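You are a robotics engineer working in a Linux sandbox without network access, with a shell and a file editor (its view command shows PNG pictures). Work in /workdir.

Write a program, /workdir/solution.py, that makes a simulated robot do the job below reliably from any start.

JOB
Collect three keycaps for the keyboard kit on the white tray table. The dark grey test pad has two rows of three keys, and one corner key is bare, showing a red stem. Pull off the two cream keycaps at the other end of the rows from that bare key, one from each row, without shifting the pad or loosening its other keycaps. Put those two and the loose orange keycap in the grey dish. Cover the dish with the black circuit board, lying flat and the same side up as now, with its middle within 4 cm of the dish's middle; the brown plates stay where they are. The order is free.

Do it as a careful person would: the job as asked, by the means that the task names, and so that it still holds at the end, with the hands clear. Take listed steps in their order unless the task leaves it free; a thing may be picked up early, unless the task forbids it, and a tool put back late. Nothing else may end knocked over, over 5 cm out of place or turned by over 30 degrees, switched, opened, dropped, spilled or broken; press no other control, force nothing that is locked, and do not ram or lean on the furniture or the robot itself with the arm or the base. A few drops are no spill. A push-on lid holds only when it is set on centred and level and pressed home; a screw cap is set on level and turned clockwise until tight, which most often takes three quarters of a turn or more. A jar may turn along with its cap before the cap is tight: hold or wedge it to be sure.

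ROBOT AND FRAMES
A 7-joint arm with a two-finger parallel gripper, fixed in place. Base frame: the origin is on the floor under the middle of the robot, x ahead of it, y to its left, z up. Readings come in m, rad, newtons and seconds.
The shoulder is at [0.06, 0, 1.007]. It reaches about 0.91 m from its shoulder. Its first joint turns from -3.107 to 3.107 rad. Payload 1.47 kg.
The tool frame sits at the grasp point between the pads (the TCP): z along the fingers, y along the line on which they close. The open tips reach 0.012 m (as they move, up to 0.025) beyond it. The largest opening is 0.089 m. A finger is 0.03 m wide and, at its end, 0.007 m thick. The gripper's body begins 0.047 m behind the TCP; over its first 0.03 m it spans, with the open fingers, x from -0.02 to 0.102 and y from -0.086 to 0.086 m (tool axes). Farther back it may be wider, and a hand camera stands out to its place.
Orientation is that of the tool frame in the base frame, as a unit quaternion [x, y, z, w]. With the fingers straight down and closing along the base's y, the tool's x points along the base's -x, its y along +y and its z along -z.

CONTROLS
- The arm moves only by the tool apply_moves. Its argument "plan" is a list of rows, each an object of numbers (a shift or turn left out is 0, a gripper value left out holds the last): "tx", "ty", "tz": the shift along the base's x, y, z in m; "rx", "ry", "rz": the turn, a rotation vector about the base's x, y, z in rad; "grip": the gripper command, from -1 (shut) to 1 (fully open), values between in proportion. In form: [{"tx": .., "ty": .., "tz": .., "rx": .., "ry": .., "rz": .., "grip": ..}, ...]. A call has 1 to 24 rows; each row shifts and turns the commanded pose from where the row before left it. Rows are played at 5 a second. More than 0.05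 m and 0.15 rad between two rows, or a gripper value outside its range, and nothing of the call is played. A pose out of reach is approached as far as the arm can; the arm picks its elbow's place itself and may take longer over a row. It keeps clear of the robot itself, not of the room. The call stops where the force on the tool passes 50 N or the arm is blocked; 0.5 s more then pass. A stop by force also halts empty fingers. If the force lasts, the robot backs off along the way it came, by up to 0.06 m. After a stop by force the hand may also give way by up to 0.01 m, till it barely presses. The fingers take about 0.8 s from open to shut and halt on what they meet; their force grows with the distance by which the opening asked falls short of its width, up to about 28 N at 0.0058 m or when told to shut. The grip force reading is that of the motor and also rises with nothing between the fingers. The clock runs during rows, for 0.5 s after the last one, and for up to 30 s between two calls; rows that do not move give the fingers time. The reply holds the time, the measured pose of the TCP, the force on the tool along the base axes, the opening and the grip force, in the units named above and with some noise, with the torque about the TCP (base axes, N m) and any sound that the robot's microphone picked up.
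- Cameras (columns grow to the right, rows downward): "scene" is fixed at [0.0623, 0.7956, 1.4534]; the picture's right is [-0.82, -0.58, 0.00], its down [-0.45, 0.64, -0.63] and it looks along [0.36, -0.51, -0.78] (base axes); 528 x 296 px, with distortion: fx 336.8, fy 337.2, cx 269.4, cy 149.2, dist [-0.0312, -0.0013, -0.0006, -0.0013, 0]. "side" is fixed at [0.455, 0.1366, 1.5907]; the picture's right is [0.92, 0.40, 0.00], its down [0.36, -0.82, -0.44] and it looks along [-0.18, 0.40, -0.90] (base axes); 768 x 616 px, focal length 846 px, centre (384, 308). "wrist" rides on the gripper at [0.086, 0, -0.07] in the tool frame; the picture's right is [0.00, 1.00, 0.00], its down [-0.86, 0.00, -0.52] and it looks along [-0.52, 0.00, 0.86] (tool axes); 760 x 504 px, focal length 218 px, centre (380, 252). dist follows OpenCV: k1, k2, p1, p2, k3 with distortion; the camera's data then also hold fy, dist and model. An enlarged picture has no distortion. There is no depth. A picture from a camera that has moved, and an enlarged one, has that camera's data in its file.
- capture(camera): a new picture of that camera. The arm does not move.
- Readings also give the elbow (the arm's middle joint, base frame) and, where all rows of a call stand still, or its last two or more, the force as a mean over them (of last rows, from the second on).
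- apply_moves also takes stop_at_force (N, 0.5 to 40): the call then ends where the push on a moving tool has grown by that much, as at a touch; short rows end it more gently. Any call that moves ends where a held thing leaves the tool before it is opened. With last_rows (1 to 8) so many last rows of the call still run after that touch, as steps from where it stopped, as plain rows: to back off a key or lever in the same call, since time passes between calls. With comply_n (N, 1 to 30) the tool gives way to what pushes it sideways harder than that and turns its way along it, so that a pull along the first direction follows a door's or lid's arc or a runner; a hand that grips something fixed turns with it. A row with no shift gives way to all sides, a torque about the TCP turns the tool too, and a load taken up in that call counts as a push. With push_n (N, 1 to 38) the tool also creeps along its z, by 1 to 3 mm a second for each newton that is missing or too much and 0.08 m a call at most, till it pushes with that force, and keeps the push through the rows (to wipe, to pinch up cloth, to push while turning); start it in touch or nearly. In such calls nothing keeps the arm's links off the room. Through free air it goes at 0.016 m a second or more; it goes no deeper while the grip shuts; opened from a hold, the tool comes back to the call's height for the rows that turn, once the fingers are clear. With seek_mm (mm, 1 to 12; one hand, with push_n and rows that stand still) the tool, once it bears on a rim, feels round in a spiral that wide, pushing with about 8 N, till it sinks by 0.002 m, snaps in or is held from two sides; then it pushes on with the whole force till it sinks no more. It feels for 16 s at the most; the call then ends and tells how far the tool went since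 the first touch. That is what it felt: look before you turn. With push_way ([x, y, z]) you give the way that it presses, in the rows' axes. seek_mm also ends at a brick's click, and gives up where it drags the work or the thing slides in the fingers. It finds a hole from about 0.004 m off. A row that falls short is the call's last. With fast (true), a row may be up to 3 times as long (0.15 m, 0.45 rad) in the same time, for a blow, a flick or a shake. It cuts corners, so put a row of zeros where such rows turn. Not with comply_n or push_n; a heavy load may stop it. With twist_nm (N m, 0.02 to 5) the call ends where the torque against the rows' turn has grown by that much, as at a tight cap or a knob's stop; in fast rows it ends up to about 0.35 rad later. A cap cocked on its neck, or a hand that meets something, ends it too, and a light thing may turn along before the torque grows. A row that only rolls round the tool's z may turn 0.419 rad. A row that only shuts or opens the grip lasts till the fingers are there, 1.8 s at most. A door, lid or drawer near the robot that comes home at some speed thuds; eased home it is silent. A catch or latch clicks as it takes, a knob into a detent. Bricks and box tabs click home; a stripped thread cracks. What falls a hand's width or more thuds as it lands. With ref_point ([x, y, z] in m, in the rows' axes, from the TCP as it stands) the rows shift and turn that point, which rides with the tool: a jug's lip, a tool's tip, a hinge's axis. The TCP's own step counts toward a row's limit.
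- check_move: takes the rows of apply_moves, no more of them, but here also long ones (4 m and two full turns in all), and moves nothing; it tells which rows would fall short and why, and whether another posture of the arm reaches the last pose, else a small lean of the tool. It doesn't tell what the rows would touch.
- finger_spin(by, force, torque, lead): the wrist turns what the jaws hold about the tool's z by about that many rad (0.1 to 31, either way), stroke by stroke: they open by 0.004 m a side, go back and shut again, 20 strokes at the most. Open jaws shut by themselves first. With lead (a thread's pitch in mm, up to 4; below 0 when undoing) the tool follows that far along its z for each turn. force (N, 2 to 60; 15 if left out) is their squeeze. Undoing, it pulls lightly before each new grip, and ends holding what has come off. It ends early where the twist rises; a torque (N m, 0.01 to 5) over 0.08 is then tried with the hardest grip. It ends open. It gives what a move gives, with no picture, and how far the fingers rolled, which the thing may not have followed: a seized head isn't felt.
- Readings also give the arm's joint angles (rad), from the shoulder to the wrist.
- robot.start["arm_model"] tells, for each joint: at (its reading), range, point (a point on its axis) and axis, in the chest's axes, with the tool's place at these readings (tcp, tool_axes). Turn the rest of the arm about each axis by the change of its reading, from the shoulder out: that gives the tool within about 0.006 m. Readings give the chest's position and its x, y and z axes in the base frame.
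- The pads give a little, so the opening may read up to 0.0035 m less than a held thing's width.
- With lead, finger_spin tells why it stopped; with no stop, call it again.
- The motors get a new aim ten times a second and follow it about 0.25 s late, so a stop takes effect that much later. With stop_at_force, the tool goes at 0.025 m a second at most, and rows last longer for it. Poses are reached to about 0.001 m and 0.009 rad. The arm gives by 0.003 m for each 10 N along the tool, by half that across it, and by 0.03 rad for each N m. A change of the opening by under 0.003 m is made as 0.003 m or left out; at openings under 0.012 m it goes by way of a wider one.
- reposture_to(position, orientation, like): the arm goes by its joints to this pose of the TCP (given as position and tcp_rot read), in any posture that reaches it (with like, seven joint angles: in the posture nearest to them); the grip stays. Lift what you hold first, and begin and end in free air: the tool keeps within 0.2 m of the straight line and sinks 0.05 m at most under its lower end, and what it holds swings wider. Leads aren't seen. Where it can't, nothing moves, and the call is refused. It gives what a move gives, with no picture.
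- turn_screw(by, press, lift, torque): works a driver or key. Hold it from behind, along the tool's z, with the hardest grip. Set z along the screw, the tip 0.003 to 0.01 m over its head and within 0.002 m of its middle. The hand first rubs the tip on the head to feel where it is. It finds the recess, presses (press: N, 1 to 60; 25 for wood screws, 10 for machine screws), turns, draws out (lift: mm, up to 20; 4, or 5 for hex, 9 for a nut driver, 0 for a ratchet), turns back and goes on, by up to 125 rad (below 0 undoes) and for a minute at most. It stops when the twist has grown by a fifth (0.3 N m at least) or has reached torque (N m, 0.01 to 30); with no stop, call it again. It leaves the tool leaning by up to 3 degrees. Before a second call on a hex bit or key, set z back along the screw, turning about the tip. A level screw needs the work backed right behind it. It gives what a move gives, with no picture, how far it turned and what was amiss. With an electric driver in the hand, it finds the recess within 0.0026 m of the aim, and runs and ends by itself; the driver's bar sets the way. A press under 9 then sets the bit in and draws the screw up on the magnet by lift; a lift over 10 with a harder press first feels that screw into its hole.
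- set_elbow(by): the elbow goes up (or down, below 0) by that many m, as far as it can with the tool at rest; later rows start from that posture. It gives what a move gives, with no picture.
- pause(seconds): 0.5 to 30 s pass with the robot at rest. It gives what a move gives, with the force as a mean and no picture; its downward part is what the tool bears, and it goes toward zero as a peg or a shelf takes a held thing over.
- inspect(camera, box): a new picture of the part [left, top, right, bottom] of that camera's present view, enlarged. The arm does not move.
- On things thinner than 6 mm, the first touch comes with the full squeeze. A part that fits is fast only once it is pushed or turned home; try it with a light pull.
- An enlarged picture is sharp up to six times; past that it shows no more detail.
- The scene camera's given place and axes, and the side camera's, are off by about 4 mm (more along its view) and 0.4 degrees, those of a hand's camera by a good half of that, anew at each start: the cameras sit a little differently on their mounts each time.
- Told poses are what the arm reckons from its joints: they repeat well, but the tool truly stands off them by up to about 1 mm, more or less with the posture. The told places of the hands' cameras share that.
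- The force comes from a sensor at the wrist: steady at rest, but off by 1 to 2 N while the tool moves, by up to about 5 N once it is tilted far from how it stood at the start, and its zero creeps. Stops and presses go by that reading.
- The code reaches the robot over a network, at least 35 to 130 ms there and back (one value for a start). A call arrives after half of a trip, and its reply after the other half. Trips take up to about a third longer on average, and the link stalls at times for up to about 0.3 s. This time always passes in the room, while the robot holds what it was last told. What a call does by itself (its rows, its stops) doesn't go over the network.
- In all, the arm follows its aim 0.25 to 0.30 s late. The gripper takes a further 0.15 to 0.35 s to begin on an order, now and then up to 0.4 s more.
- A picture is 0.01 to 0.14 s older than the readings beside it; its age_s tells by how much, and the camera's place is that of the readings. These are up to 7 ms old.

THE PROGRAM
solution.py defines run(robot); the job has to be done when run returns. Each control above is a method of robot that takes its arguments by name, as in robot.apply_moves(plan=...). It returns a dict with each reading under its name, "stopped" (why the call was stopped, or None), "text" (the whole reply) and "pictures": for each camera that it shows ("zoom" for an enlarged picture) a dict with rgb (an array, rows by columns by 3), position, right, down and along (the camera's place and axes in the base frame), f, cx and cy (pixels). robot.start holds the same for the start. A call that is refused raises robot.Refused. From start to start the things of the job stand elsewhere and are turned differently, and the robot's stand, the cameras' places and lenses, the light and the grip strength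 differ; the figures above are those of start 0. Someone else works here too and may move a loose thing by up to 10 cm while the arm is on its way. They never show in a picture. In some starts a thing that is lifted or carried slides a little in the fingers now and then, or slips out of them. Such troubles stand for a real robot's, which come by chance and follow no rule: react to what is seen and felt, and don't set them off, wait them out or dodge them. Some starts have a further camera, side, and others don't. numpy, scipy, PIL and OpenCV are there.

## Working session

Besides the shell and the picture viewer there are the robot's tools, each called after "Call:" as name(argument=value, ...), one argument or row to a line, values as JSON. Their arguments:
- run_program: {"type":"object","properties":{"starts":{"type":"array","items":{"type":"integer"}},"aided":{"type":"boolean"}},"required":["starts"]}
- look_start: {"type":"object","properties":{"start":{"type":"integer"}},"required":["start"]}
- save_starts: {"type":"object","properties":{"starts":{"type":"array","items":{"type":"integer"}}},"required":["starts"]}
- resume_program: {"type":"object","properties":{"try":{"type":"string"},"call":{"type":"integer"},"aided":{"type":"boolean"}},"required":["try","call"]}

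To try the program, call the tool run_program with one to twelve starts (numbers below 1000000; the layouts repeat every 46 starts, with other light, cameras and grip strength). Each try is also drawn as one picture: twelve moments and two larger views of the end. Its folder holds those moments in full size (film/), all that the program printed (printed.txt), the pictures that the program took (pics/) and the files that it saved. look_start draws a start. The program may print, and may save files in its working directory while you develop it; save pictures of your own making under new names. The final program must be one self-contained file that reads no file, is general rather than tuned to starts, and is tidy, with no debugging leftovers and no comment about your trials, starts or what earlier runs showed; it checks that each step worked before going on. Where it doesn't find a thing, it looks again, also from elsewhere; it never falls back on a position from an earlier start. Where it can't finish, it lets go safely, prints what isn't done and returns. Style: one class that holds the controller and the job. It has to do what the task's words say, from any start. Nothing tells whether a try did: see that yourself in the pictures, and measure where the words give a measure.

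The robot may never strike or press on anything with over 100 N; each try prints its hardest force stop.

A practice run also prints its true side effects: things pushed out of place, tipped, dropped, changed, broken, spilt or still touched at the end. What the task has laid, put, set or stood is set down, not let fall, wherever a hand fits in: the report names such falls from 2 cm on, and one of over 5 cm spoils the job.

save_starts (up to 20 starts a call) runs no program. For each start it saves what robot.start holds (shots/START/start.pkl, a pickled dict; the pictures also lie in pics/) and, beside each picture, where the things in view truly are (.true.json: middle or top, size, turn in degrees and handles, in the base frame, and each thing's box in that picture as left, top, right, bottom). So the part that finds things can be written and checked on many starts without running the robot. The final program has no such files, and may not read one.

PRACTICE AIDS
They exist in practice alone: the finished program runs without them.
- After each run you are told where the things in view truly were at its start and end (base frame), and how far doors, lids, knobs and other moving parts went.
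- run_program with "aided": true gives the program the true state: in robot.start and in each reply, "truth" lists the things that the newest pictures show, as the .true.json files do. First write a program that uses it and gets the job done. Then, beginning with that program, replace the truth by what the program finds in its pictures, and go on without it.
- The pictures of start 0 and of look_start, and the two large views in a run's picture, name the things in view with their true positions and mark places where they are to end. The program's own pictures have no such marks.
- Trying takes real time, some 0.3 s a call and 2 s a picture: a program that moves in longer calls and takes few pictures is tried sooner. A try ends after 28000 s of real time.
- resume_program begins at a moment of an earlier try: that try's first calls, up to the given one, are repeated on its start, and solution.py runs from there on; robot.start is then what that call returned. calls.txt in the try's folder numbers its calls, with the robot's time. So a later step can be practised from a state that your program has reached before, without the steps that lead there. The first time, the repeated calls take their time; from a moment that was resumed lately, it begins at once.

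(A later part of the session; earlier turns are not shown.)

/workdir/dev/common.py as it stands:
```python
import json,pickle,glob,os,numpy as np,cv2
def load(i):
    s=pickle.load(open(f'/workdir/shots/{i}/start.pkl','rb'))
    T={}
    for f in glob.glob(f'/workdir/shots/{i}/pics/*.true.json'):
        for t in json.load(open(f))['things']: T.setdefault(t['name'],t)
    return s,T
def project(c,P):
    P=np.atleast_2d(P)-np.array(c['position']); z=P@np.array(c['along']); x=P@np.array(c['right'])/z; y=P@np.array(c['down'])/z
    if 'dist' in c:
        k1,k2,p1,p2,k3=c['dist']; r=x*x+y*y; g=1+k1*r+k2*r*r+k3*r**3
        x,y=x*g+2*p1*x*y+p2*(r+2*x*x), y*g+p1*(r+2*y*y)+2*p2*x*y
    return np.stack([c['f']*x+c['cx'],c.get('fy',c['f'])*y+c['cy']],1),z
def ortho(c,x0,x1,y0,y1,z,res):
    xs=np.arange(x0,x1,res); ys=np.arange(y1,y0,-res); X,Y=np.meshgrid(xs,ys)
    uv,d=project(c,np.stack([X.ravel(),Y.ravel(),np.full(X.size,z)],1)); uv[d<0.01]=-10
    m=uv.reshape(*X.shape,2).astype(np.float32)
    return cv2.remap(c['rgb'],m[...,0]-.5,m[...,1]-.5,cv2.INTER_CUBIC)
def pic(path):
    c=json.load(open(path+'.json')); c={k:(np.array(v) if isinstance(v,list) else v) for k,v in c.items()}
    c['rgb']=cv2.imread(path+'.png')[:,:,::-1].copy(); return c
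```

View /workdir/dev/m.png

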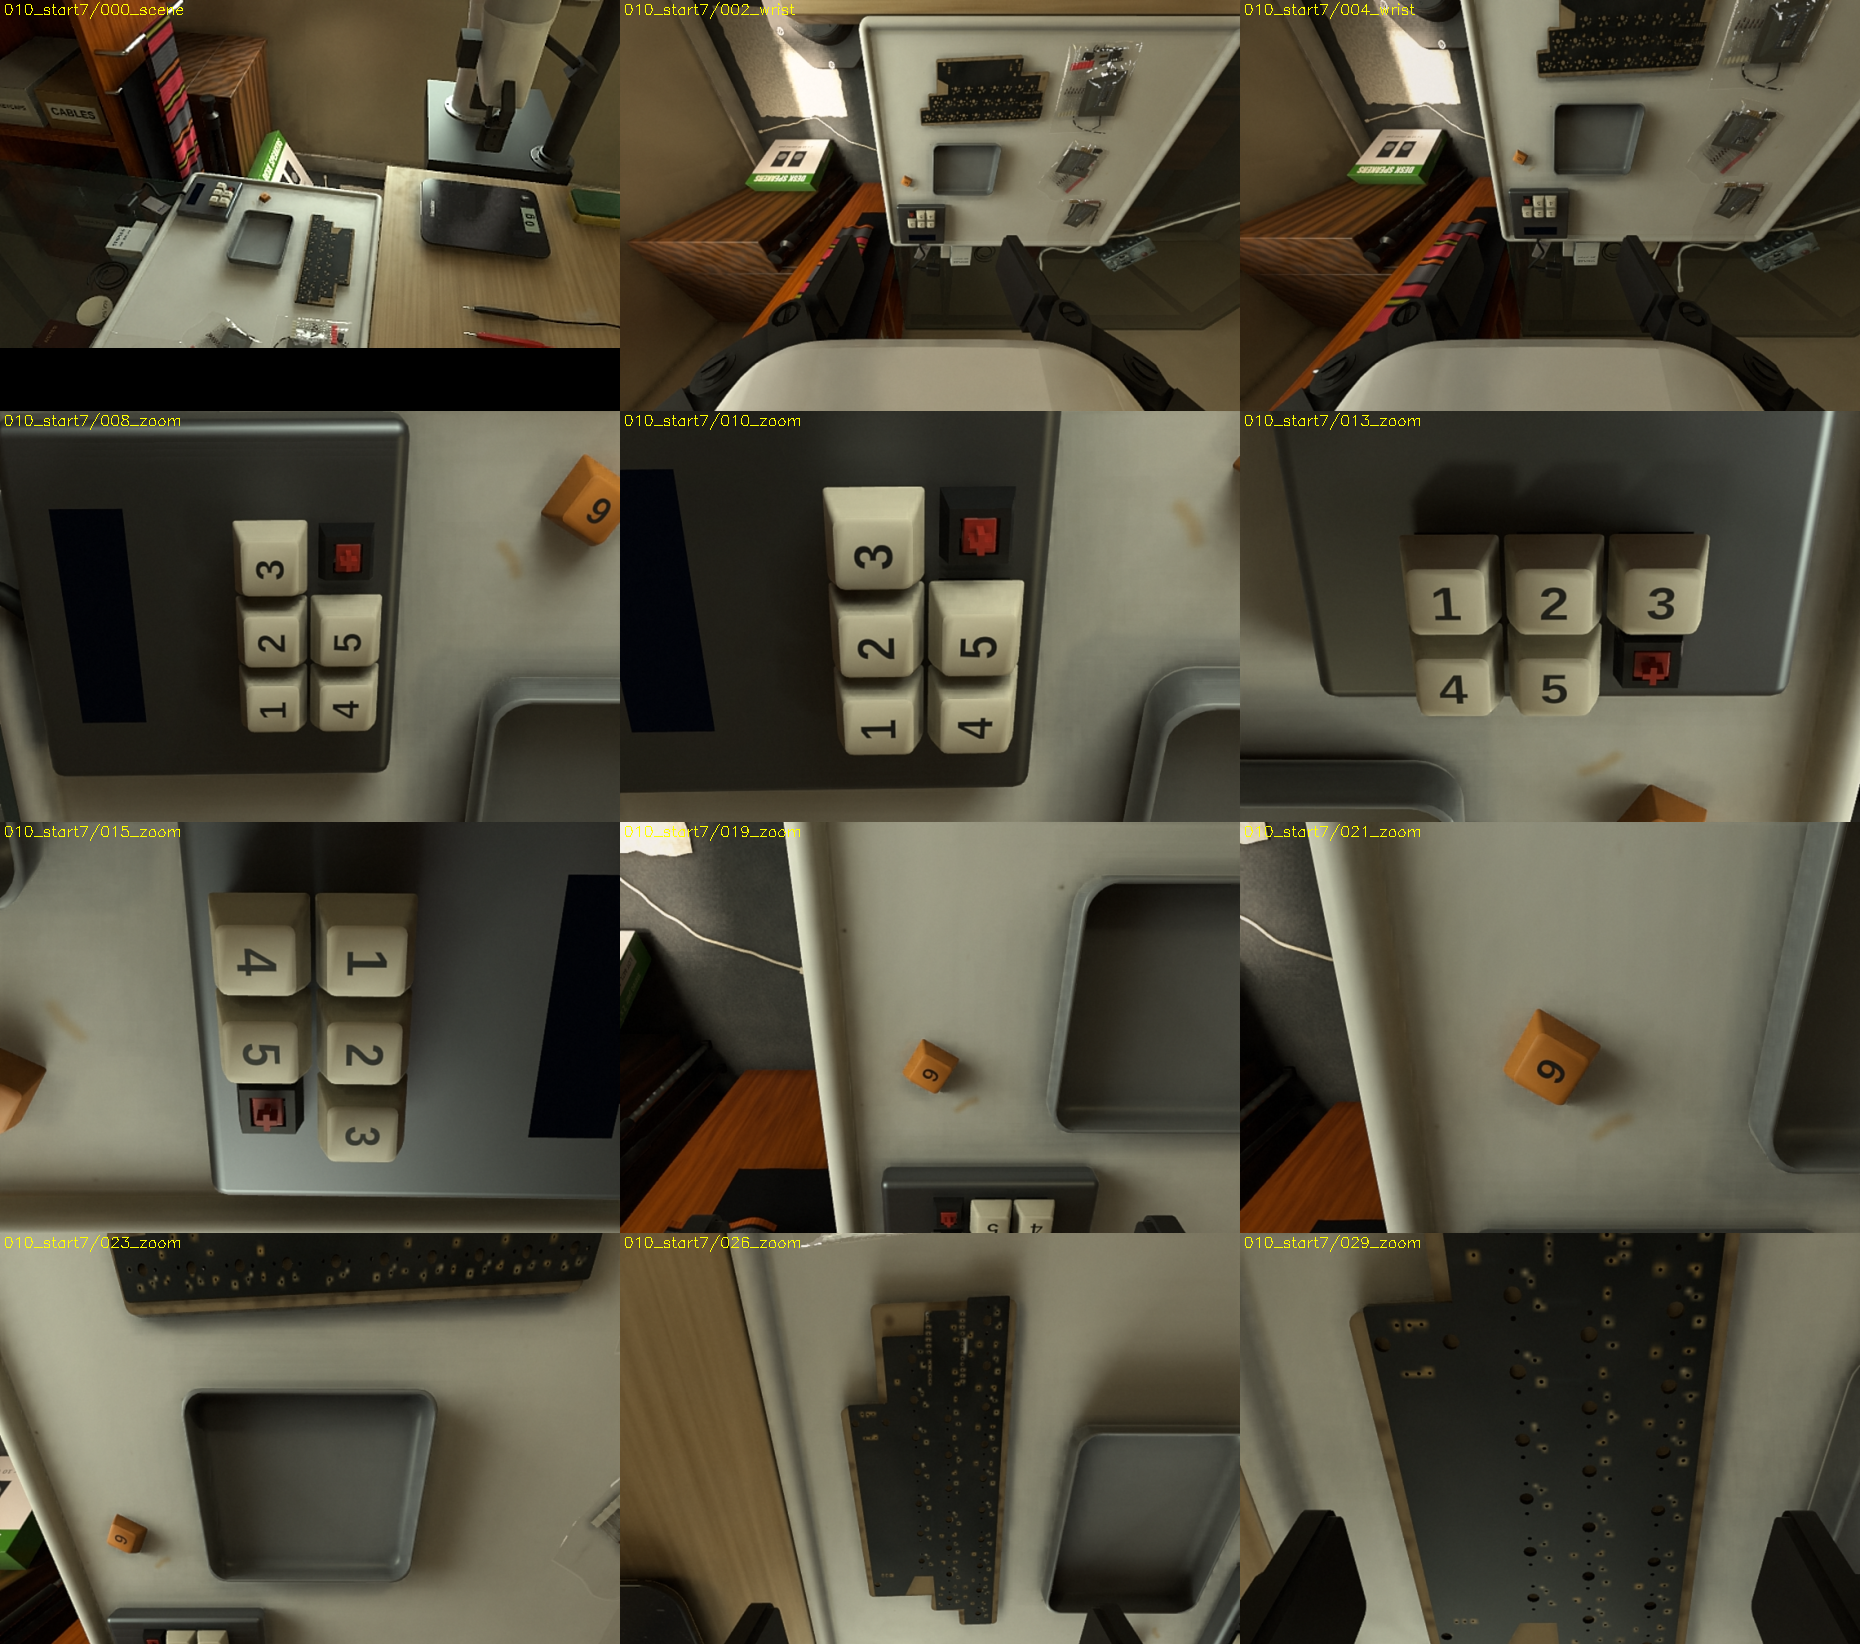

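View /workdir/dev/m2.png

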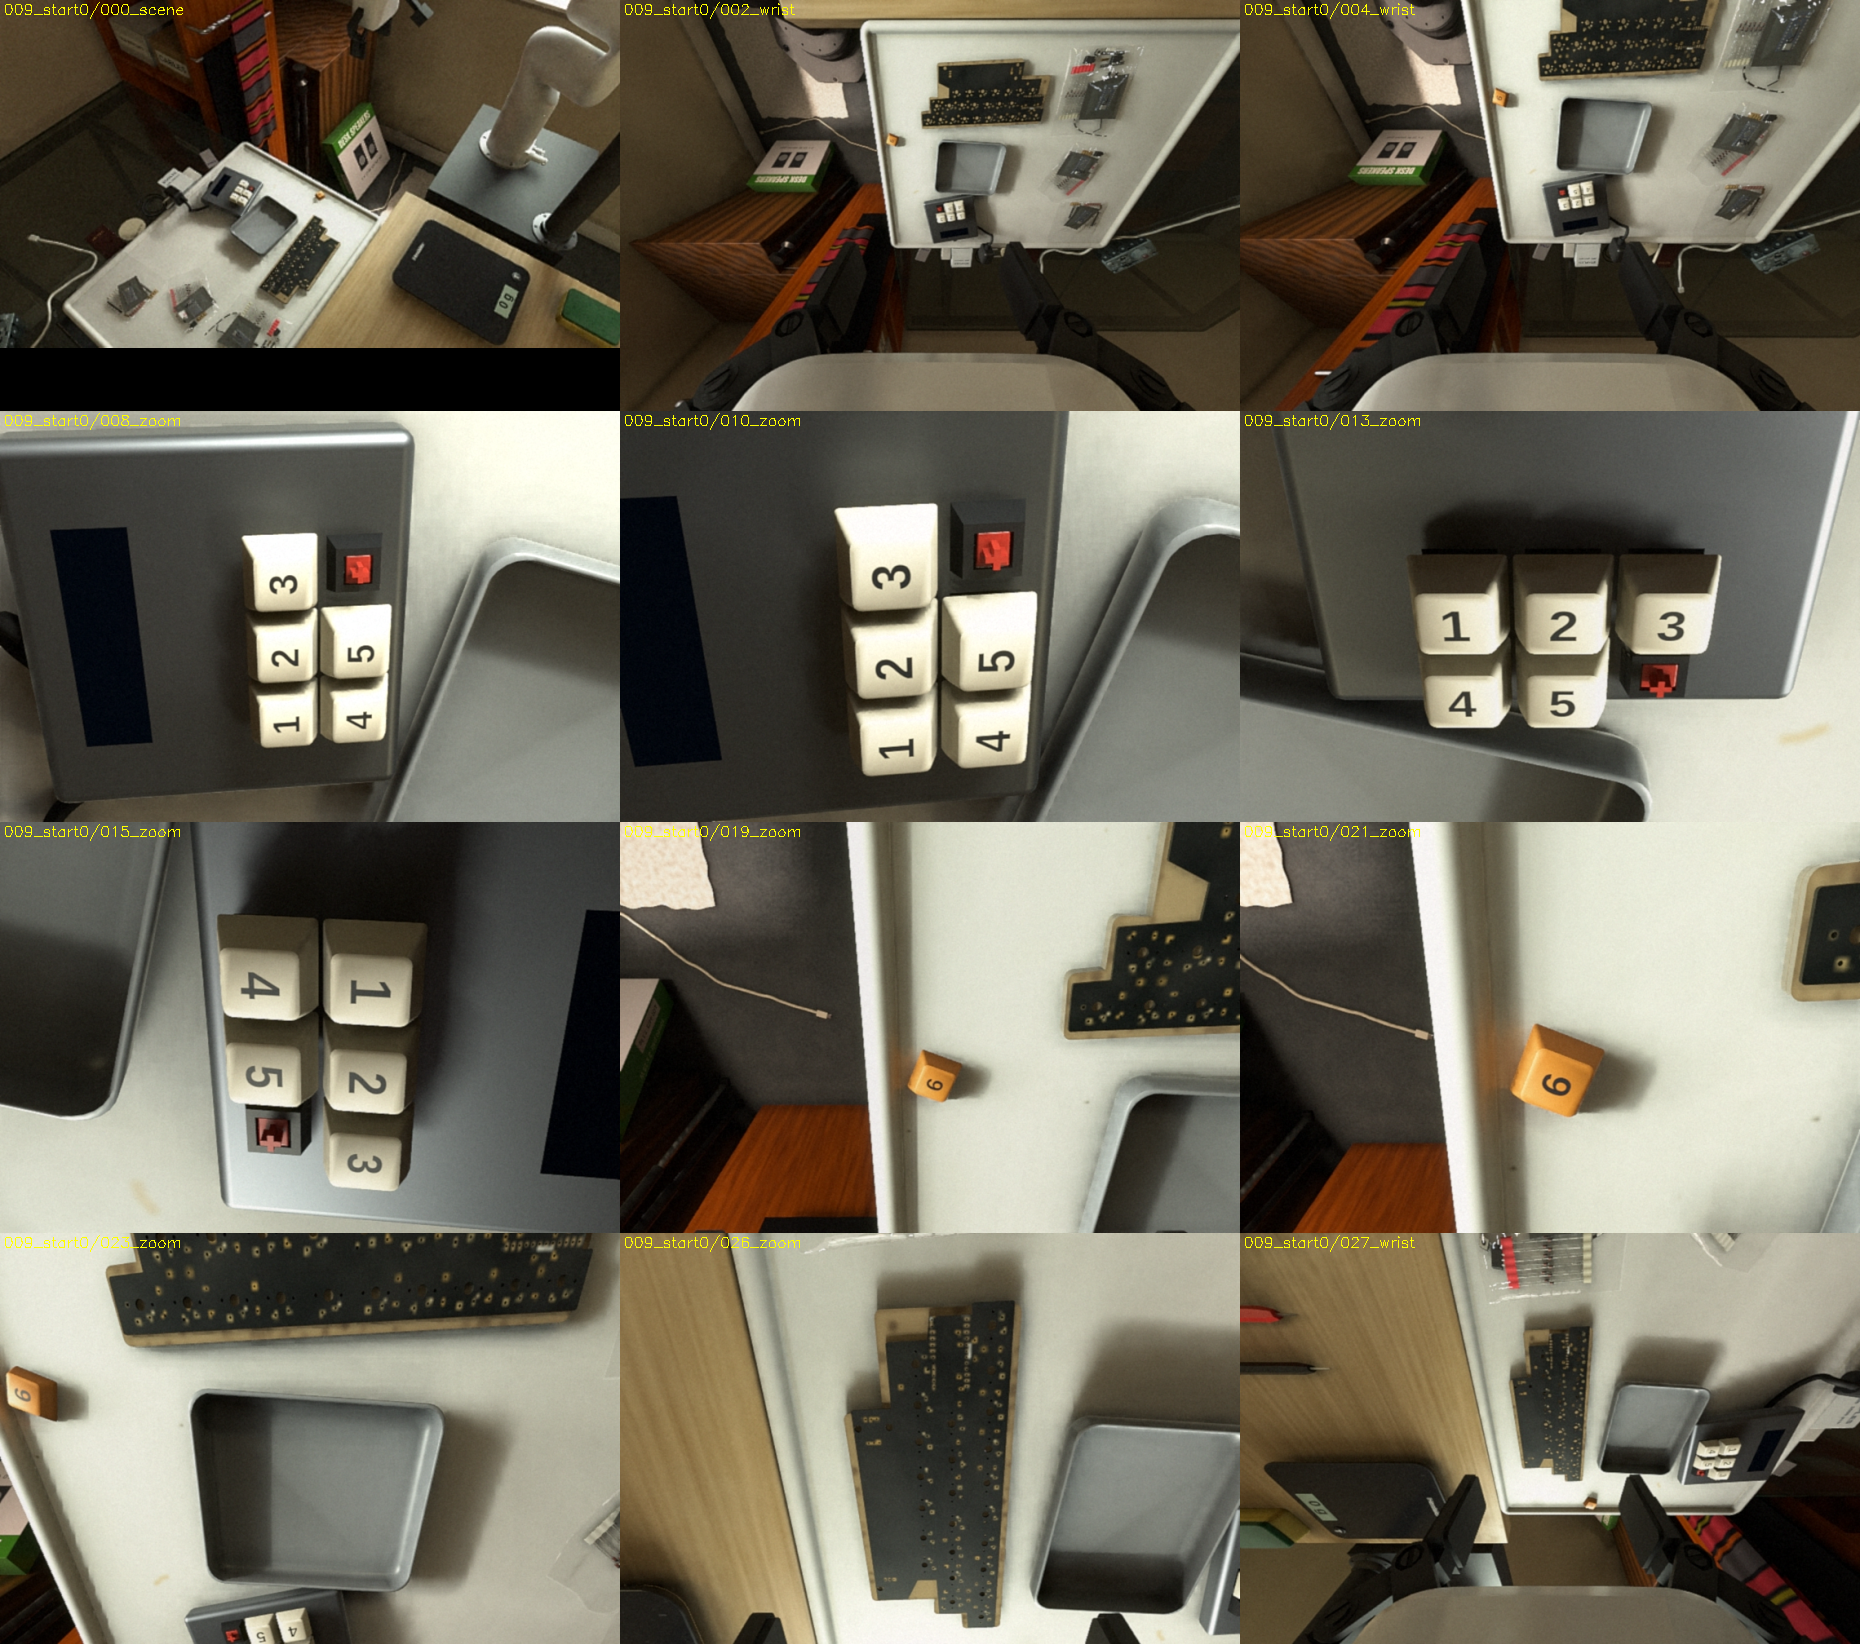

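```bash
cd /workdir; cat > dev/dat.py <<'E'
import pickle,glob,numpy as np,cv2
def runs():
    return ['runs/009_start0']+sorted(glob.glob('runs/010_start*'))
def data(r): return pickle.load(open('/workdir/'+r+'/data.pkl','rb'))
def sheet(ims,cols,w,out,labels=None):
    o=[]
    for i,im in enumerate(ims):
        if im.ndim==2: im=np.dstack([im]*3)
        im=np.ascontiguousarray(np.clip(im,0,255).astype(np.uint8)[:,:,::-1]); s=w/im.shape[1]
        im=cv2.resize(im,(w,int(round(im.shape[0]*s))),interpolation=cv2.INTER_AREA if s<1 else cv2.INTER_CUBIC)
        if labels: cv2.putText(im,str(labels[i]),(3,14),0,.5,(0,255,255),1)
        o.append(im)
    H=max(i.shape[0] for i in o); o=[np.pad(i,((0,H-i.shape[0]),(0,0),(0,0))) for i in o]
    while len(o)%cols: o.append(np.zeros_like(o[0]))
    cv2.imwrite(out,np.vstack([np.hstack(o[j:j+cols]) for j in range(0,len(o),cols)]))
E
python3 - <<'E'
import sys; sys.path.insert(0,'dev')
from dat import *
ims=[];L=[]
for r in runs()[1:11]:
    d=data(r)
    for k in ['survey1','keys1','keys3','orange0','dish0']:
        ims.append(d[k]['rgb']); L.append(r[9:]+' '+k)
sheet(ims[:25],5,390,'dev/m.png',L[:25]); sheet(ims[25:],5,390,'dev/m2.png',L[25:])
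E
```

```text
(no output)
```

View /workdir/dev/m.png

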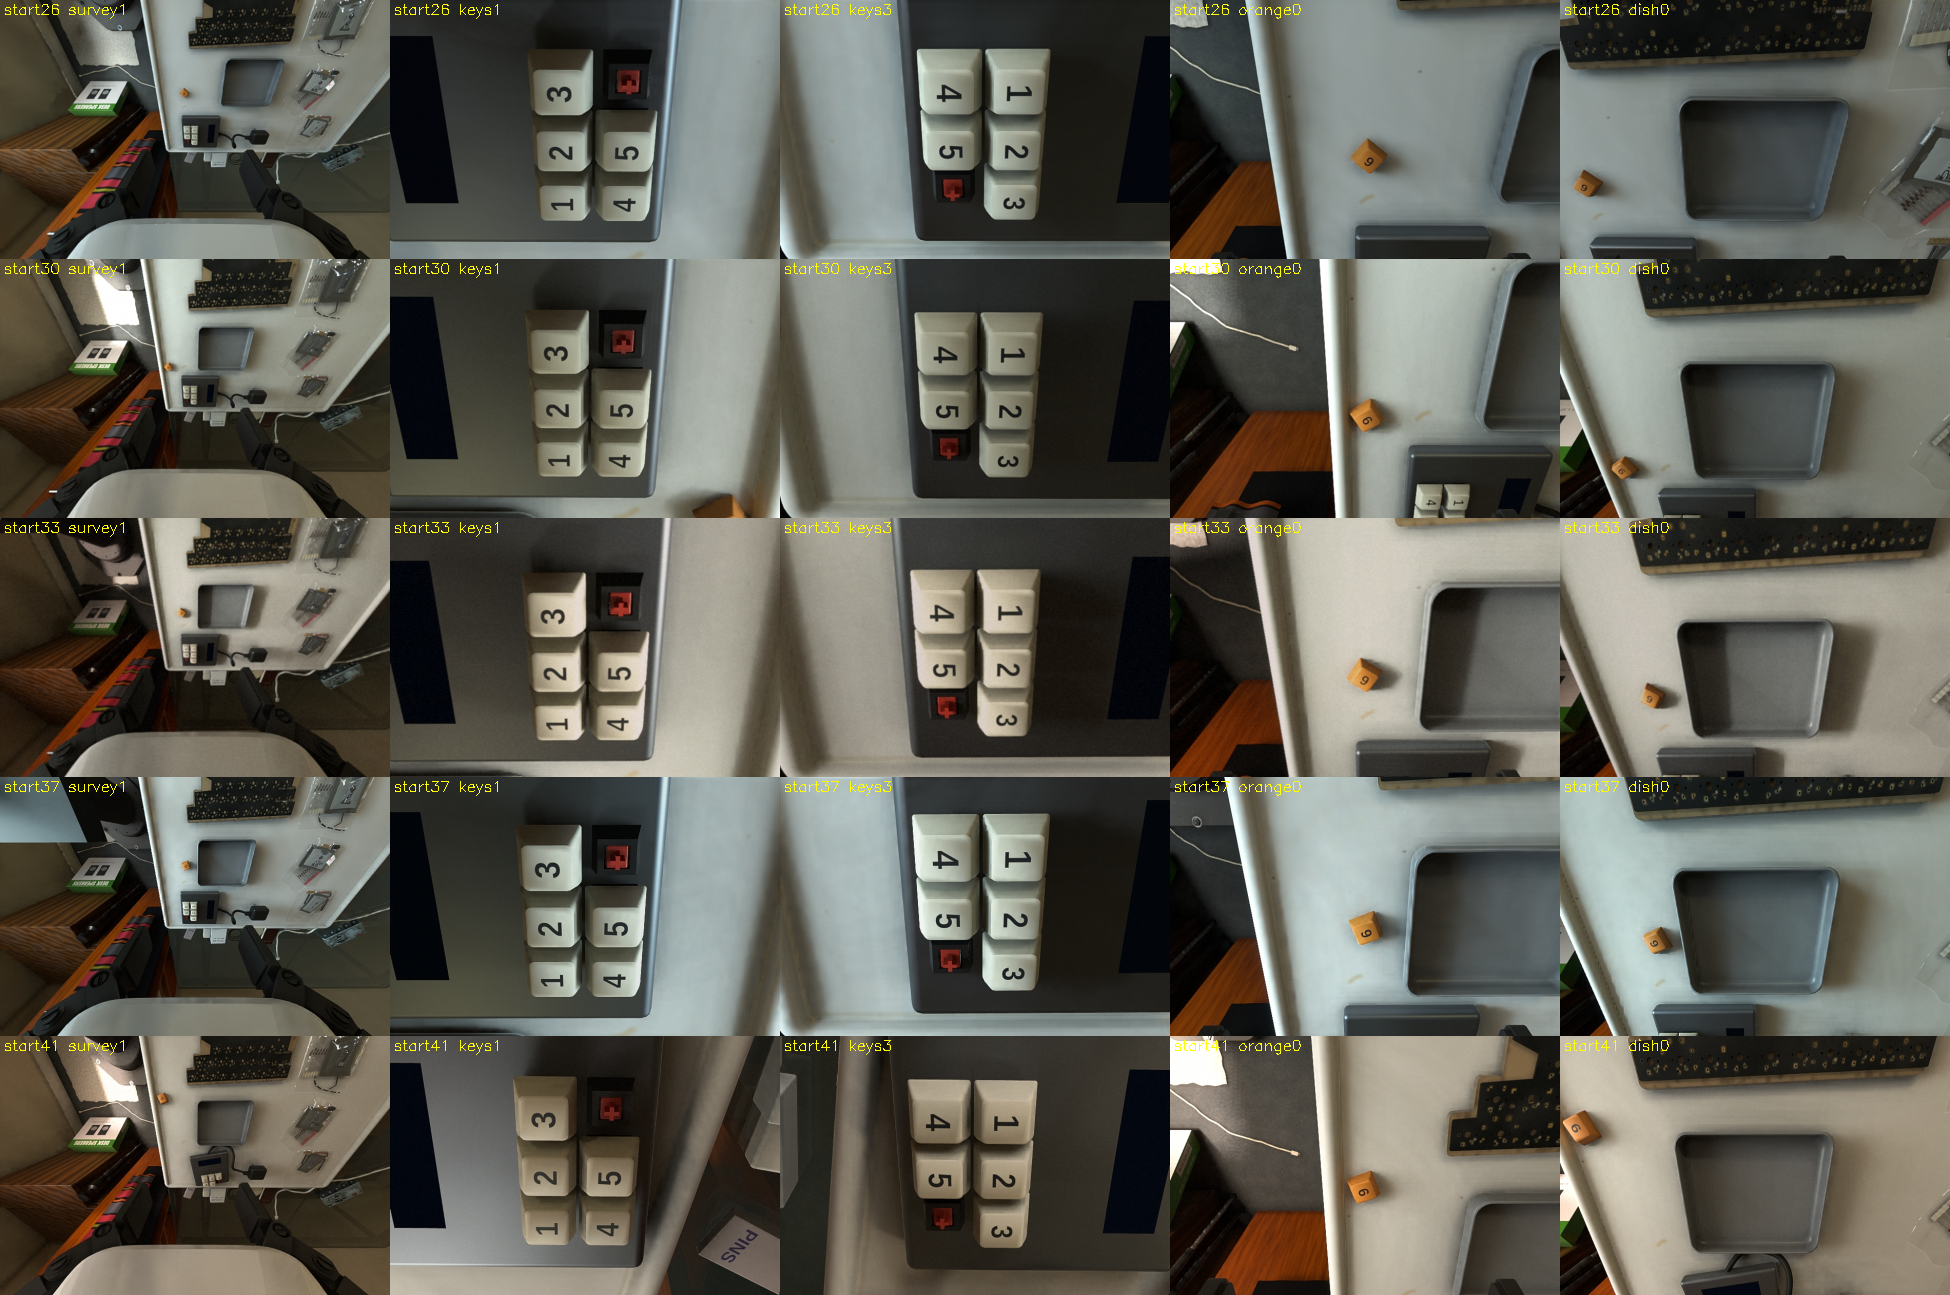

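View /workdir/dev/m2.png

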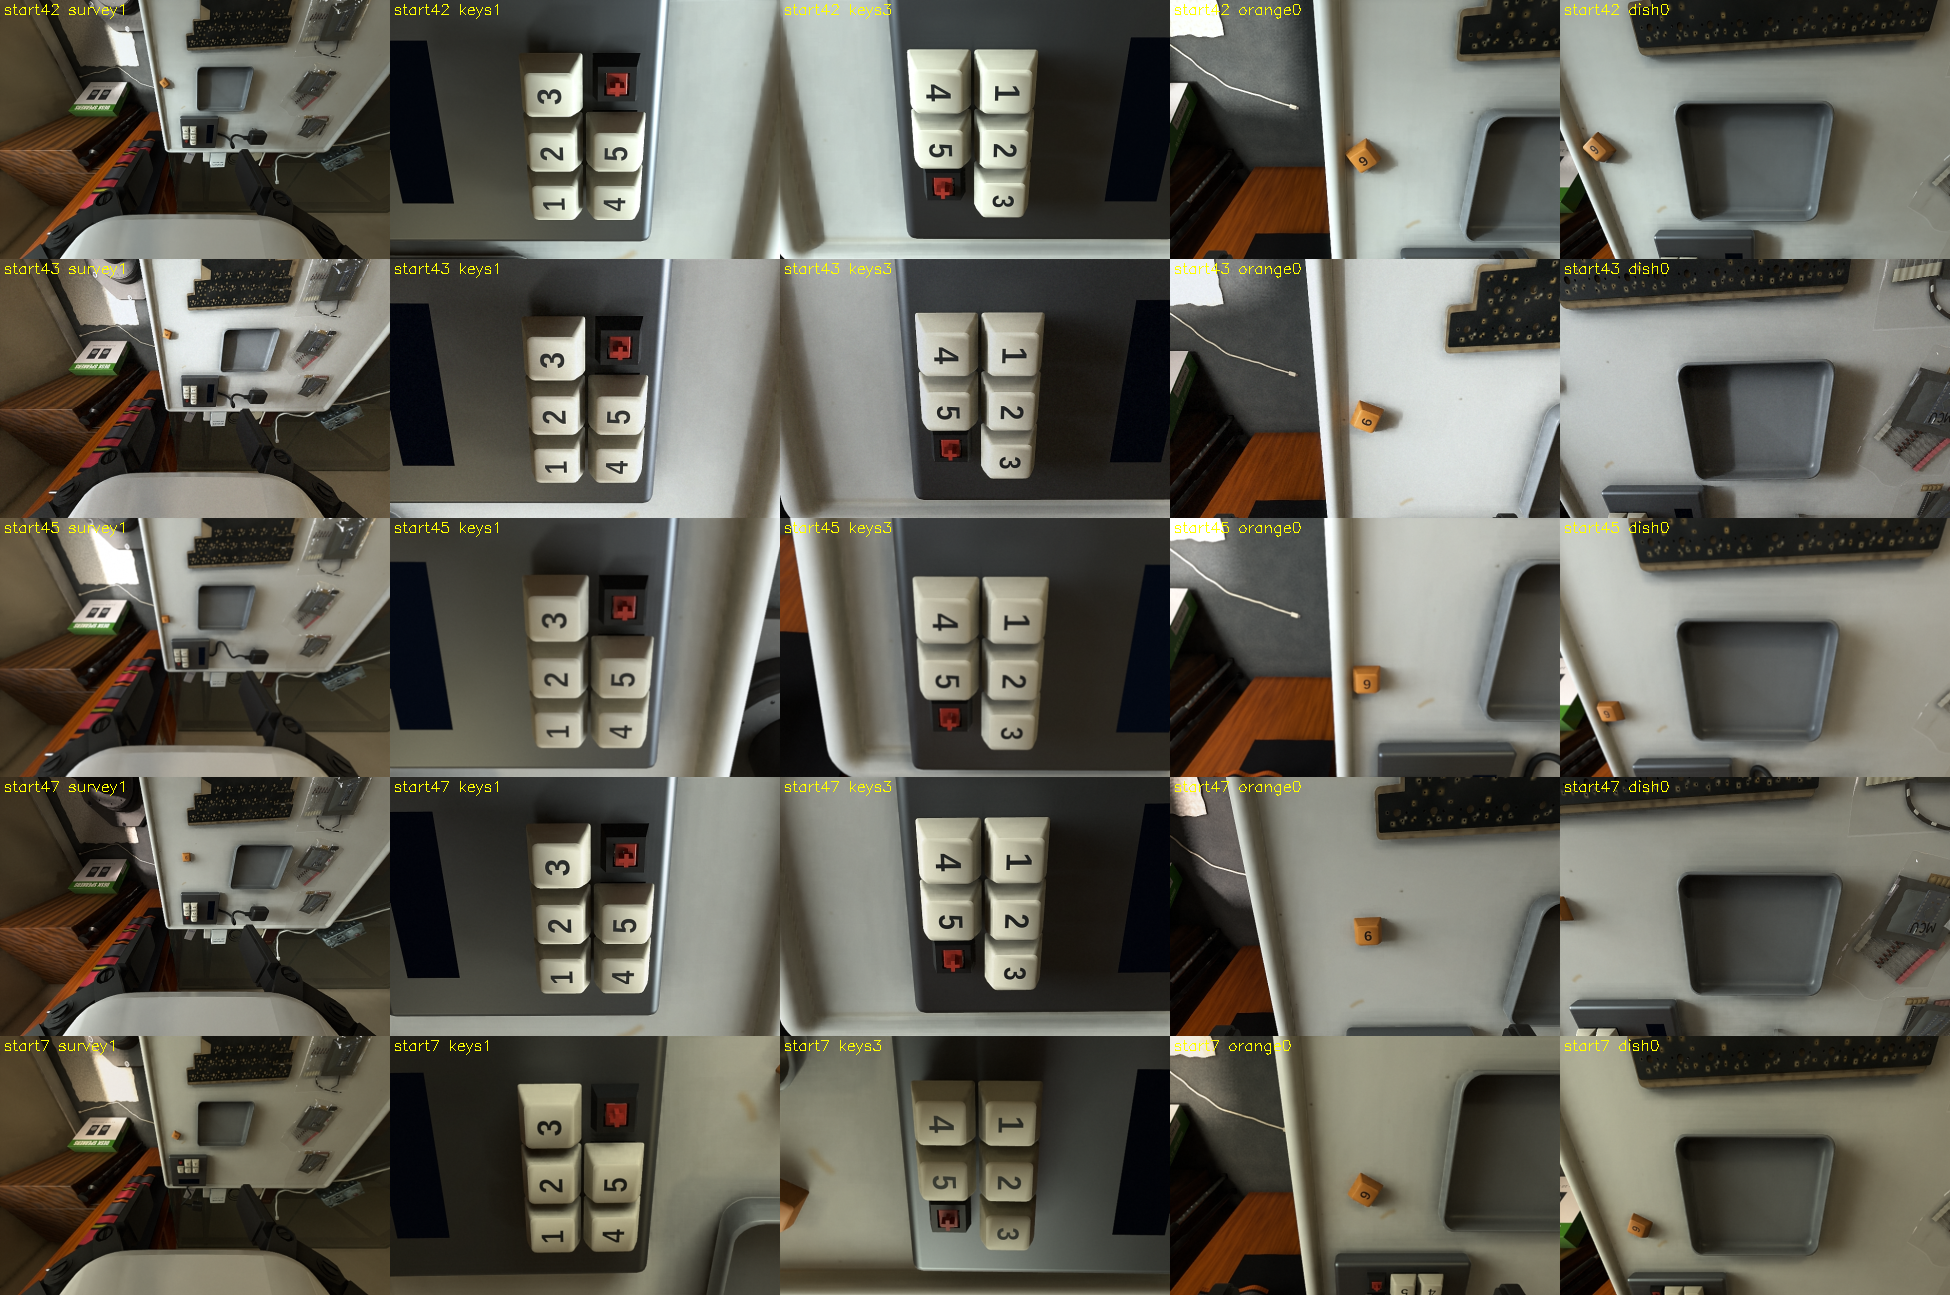

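```bash
cd /workdir; python3 - <<'E'
import sys; sys.path.insert(0,'dev')
from common import *
from dat import *
for i in range(0,52,3):
    s,T=load(i); c=s['pictures']['scene']; t=(0.75-c['position'][2])/c['along'][2]; P=np.array(c['position'])+t*np.array(c['along'])
    print(i,s['position'],s['tcp_rot'],s['chest position'],np.round(P[:2],2),T['black circuit board']['centre'],np.round(s['joint angles'],1))
d=data('runs/010_start7')
for k,v in d['keys1']['truth'].items(): print(k,{a:b for a,b in v.items() if a not in('name','box','boxes')})
print(d['keys1'].keys())
E
```

```text
0 [0.3726, 0.1679, 1.0124] [0.0, 1.0, 0.0, 0.0] [0.0, 0.0, 1.0069] [0.39 0.34] [0.286, 0.518, 0.747] [ 1.2 -0.5 -0.5  2.3 -0.3  1.3 -2.4]
3 [0.1743, 0.359, 0.9797] [0.0, 1.0, 0.0, 0.0] [0.0001, -0.0001, 1.007] [0.3  0.43] [0.337, 0.568, 0.747] [ 1.3 -0.3 -0.   2.3 -0.   1.1 -1.9]
6 [0.4329, 0.3132, 0.9971] [-0.001, 1.0, -0.001, 0.0] [0.0, 0.0001, 1.0071] [0.26 0.28] [0.237, 0.518, 0.747] [ 0.7  0.   0.   1.9 -0.   1.2 -2.4]
9 [0.4698, 0.2535, 0.9651] [0.001, 1.0, 0.0, -0.001] [-0.0003, -0.0002, 1.007] [0.22 0.29] [0.287, 0.518, 0.747] [ 0.4  0.   0.2  2.  -0.   1.1 -2.6]
12 [0.4356, 0.3089, 1.0238] [0.0, 1.0, 0.0, 0.0] [-0.0001, 0.0002, 1.007] [0.47 0.3 ] [0.337, 0.518, 0.747] [ 0.6  0.   0.1  1.8 -0.   1.3 -2.5]
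15 [0.3957, 0.3185, 0.9896] [0.001, 1.0, 0.001, 0.0] [0.0, -0.0001, 1.0069] [0.33 0.35] [0.287, 0.568, 0.747] [ 0.7 -0.   0.   2.   0.   1.2 -2.4]
18 [0.1866, 0.4671, 0.9928] [0.0, 1.0, 0.0, 0.0] [0.0002, -0.0, 1.0069] [0.28 0.63] [0.287, 0.518, 0.747] [ 1.3  0.   0.   1.9  0.   1.2 -1.8]
21 [0.4479, 0.2908, 1.0414] [0.0, 1.0, 0.0, 0.0] [-0.0, 0.0001, 1.007] [0.47 0.27] [0.337, 0.518, 0.747] [ 0.6  0.   0.   1.8  0.   1.3 -2.5]
24 [0.4604, 0.0451, 1.02] [0.001, 1.0, 0.0, 0.0] [-0.0, 0.0001, 1.0071] [0.3  0.27] [0.337, 0.518, 0.747] [ 1.6 -0.8 -1.1  2.1 -0.7  1.5 -2.4]
27 [0.1594, 0.4821, 1.0388] [0.0, 1.0, 0.0, 0.0] [-0.0, 0.0002, 1.007] [0.19 0.48] [0.287, 0.518, 0.747] [ 1.3  0.   0.   1.8 -0.   1.3 -1.8]
30 [0.0134, 0.5249, 0.986] [0.001, 1.0, 0.0, 0.0] [-0.0001, 0.0, 1.007] [0.3  0.57] [0.336, 0.518, 0.747] [ 1.6  0.2  0.   1.8 -0.   1.2 -1.5]
33 [0.4374, 0.3061, 1.013] [0.0, 1.0, 0.0, 0.0] [0.0001, 0.0, 1.0071] [0.14 0.39] [0.187, 0.618, 0.747] [ 0.6  0.   0.1  1.9 -0.   1.2 -2.5]
36 [0.1946, 0.452, 1.0058] [0.0, 1.0, 0.0, 0.0] [-0.0, -0.0002, 1.007] [0.19 0.55] [0.287, 0.518, 0.747] [ 1.3 -0.   0.   1.9  0.   1.2 -1.9]
39 [0.3533, 0.3509, 1.0418] [-0.001, 1.0, 0.0, 0.0] [-0.0, -0.0001, 1.007] [0.34 0.32] [0.286, 0.518, 0.747] [ 0.9 -0.1  0.   1.9  0.   1.3 -2.3]
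42 [0.365, 0.1419, 0.9962] [0.0, 1.0, 0.0, 0.0] [-0.0, 0.0, 1.0072] [0.44 0.3 ] [0.337, 0.518, 0.747] [ 1.1 -0.6 -0.6  2.4 -0.3  1.3 -2.4]
45 [0.3388, 0.3187, 0.993] [0.001, 1.0, 0.0, 0.0] [-0.0001, -0.0, 1.007] [0.24 0.46] [0.337, 0.518, 0.747] [ 0.8 -0.2  0.   2.1  0.   1.2 -2.3]
48 [0.4595, 0.0561, 0.9737] [0.0, 1.0, 0.0, -0.001] [0.0, -0.0002, 1.007] [0.27 0.27] [0.287, 0.518, 0.747] [ 1.6 -0.7 -1.2  2.2 -0.7  1.3 -2.4]
51 [0.4494, 0.2882, 0.974] [0.001, 1.0, 0.0, -0.001] [0.0001, -0.0, 1.0069] [0.3  0.31] [0.237, 0.518, 0.747] [ 0.5  0.   0.1  2.  -0.   1.1 -2.5]
keycap four {'centre': [0.544, 0.439, 0.766], 'size': [0.018, 0.018, 0.009], 'yaw': -90.0, 'tilt': 1, 'foot_top_z': [0.761, 0.77]}
test dish {'top': [0.455, 0.5, 0.744], 'size': [0.109, 0.089], 'yaw': -90.0}
keycap one {'centre': [0.563, 0.439, 0.766], 'size': [0.018, 0.018, 0.009], 'yaw': -90.0, 'tilt': 1, 'foot_top_z': [0.761, 0.771]}
orange keycap {'centre': [0.48, 0.393, 0.744], 'size': [0.018, 0.018, 0.009], 'yaw': -30.0, 'tilt': 0, 'foot_top_z': [0.74, 0.749]}
black circuit board {'centre': [0.337, 0.518, 0.747], 'size': [0.188, 0.082, 0.002], 'yaw': -90.0, 'tilt': 0, 'foot_top_z': [0.746, 0.748]}
grey test dish {'centre': [0.455, 0.5, 0.749], 'size': [0.115, 0.095, 0.018], 'yaw': -90.0, 'tilt': 0, 'foot_top_z': [0.74, 0.758]}
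six-key test pad {'centre': [0.58, 0.421, 0.752], 'size': [0.1, 0.1, 0.023], 'yaw': -90.0, 'tilt': 1, 'foot_top_z': [0.74, 0.765]}
kitchen scale {'centre': [0.07, 0.38, 0.749], 'size': [0.17, 0.22, 0.018], 'yaw': -90.0, 'tilt': 0, 'foot_top_z': [0.74, 0.758]}
black probe {'centre': [0.057, 0.576, 0.745], 'size': [0.114, 0.012, 0.011], 'yaw': 0.0, 'tilt': 9, 'foot_top_z': [0.739, 0.752]}
red probe {'centre': [0.057, 0.621, 0.745], 'size': [0.114, 0.012, 0.011], 'yaw': -1.0, 'tilt': 9, 'foot_top_z': [0.739, 0.752]}
kitchen scale tare button {'centre': [-0.016, 0.325, 0.759], 'handles': [[-0.016, 0.325, 0.761]], 'moves': 'slides', 'axis': [0.0, 0.0, -1.0], 'now': -0.0, 'shut_open': [0.0, 0.002]}
brown stepped plate {'centre': [0.336, 0.516, 0.741], 'size': [0.189, 0.09, 0.003], 'yaw': -90.0, 'tilt': 0, 'foot_top_z': [0.74, 0.743]}
meter dial {'centre': [0.068, 0.72, 0.777], 'handles': [[0.068, 0.72, 0.778]], 'moves': 'turns', 'axis': [0.0, 0.0, -1.0], 'pivot': [0.068, 0.72, 0.77], 'now': 0.0, 'shut_open': [0.0, 100.0]}
green multimeter {'centre': [0.08, 0.72, 0.755], 'size': [0.076, 0.15, 0.03], 'yaw': -90.0, 'tilt': 0, 'foot_top_z': [0.74, 0.77]}
audio jack {'centre': [0.293, 0.657, 0.743], 'size': [0.014, 0.008, 0.005], 'yaw': -97.0, 'tilt': 0, 'foot_top_z': [0.74, 0.745]}
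keycap five {'centre': [0.544, 0.42, 0.766], 'size': [0.018, 0.018, 0.009], 'yaw': -90.0, 'tilt': 1, 'foot_top_z': [0.761, 0.77]}
test key six {'centre': [0.544, 0.401, 0.762], 'handles': [[0.544, 0.401, 0.766]], 'moves': 'slides', 'axis': [0.02, 0.0, -1.0], 'now': -0.0, 'shut_open': [0.0, 0.004]}
keycap two {'centre': [0.563, 0.42, 0.766], 'size': [0.018, 0.018, 0.009], 'yaw': -90.0, 'tilt': 1, 'foot_top_z': [0.761, 0.771]}
keycap three {'centre': [0.563, 0.401, 0.766], 'size': [0.018, 0.018, 0.009], 'yaw': -90.0, 'tilt': 1, 'foot_top_z': [0.761, 0.771]}
narrow red and cream diode strip {'centre': [0.334, 0.655, 0.742], 'size': [0.066, 0.03, 0.003], 'yaw': -177.0, 'tilt': 0, 'foot_top_z': [0.74, 0.743]}
wide clear parts bag {'centre': [0.336, 0.683, 0.743], 'corners': [[0.394, 0.637, 0.742], [0.389, 0.74, 0.742], [0.276, 0.727, 0.741], [0.279, 0.627, 0.741]], 'top_z': 0.75}
six-key test pad cord {'centre': [0.697, 0.41, 0.739], 'corners': [[0.747, 0.417, 0.729], [0.63, 0.421, 0.75], [0.63, 0.421, 0.75], [0.741, 0.391, 0.728]], 'top_z': 0.75}
white eraser {'centre': [0.7, 0.481, 0.706], 'size': [0.024, 0.045, 0.012], 'yaw': -90.0, 'tilt': 0, 'foot_top_z': [0.7, 0.712]}
flat pin box {'centre': [0.706, 0.418, 0.703], 'size': [0.028, 0.06, 0.006], 'yaw': -110.0, 'tilt': 0, 'foot_top_z': [0.7, 0.706]}
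six-key test pad plug {'centre': [0.748, 0.448, 0.721], 'size': [0.036, 0.04, 0.043], 'yaw': -3.0, 'tilt': 6, 'foot_top_z': [0.698, 0.745]}
small white carton {'centre': [0.706, 0.522, 0.711], 'size': [0.052, 0.07, 0.022], 'yaw': -88.0, 'tilt': 0, 'foot_top_z': [0.7, 0.722]}
dict_keys(['position', 'right', 'down', 'along', 'f', 'cx', 'cy', 'age_s', 'rgb', 'tcp', 'rot', 'truth'])
```

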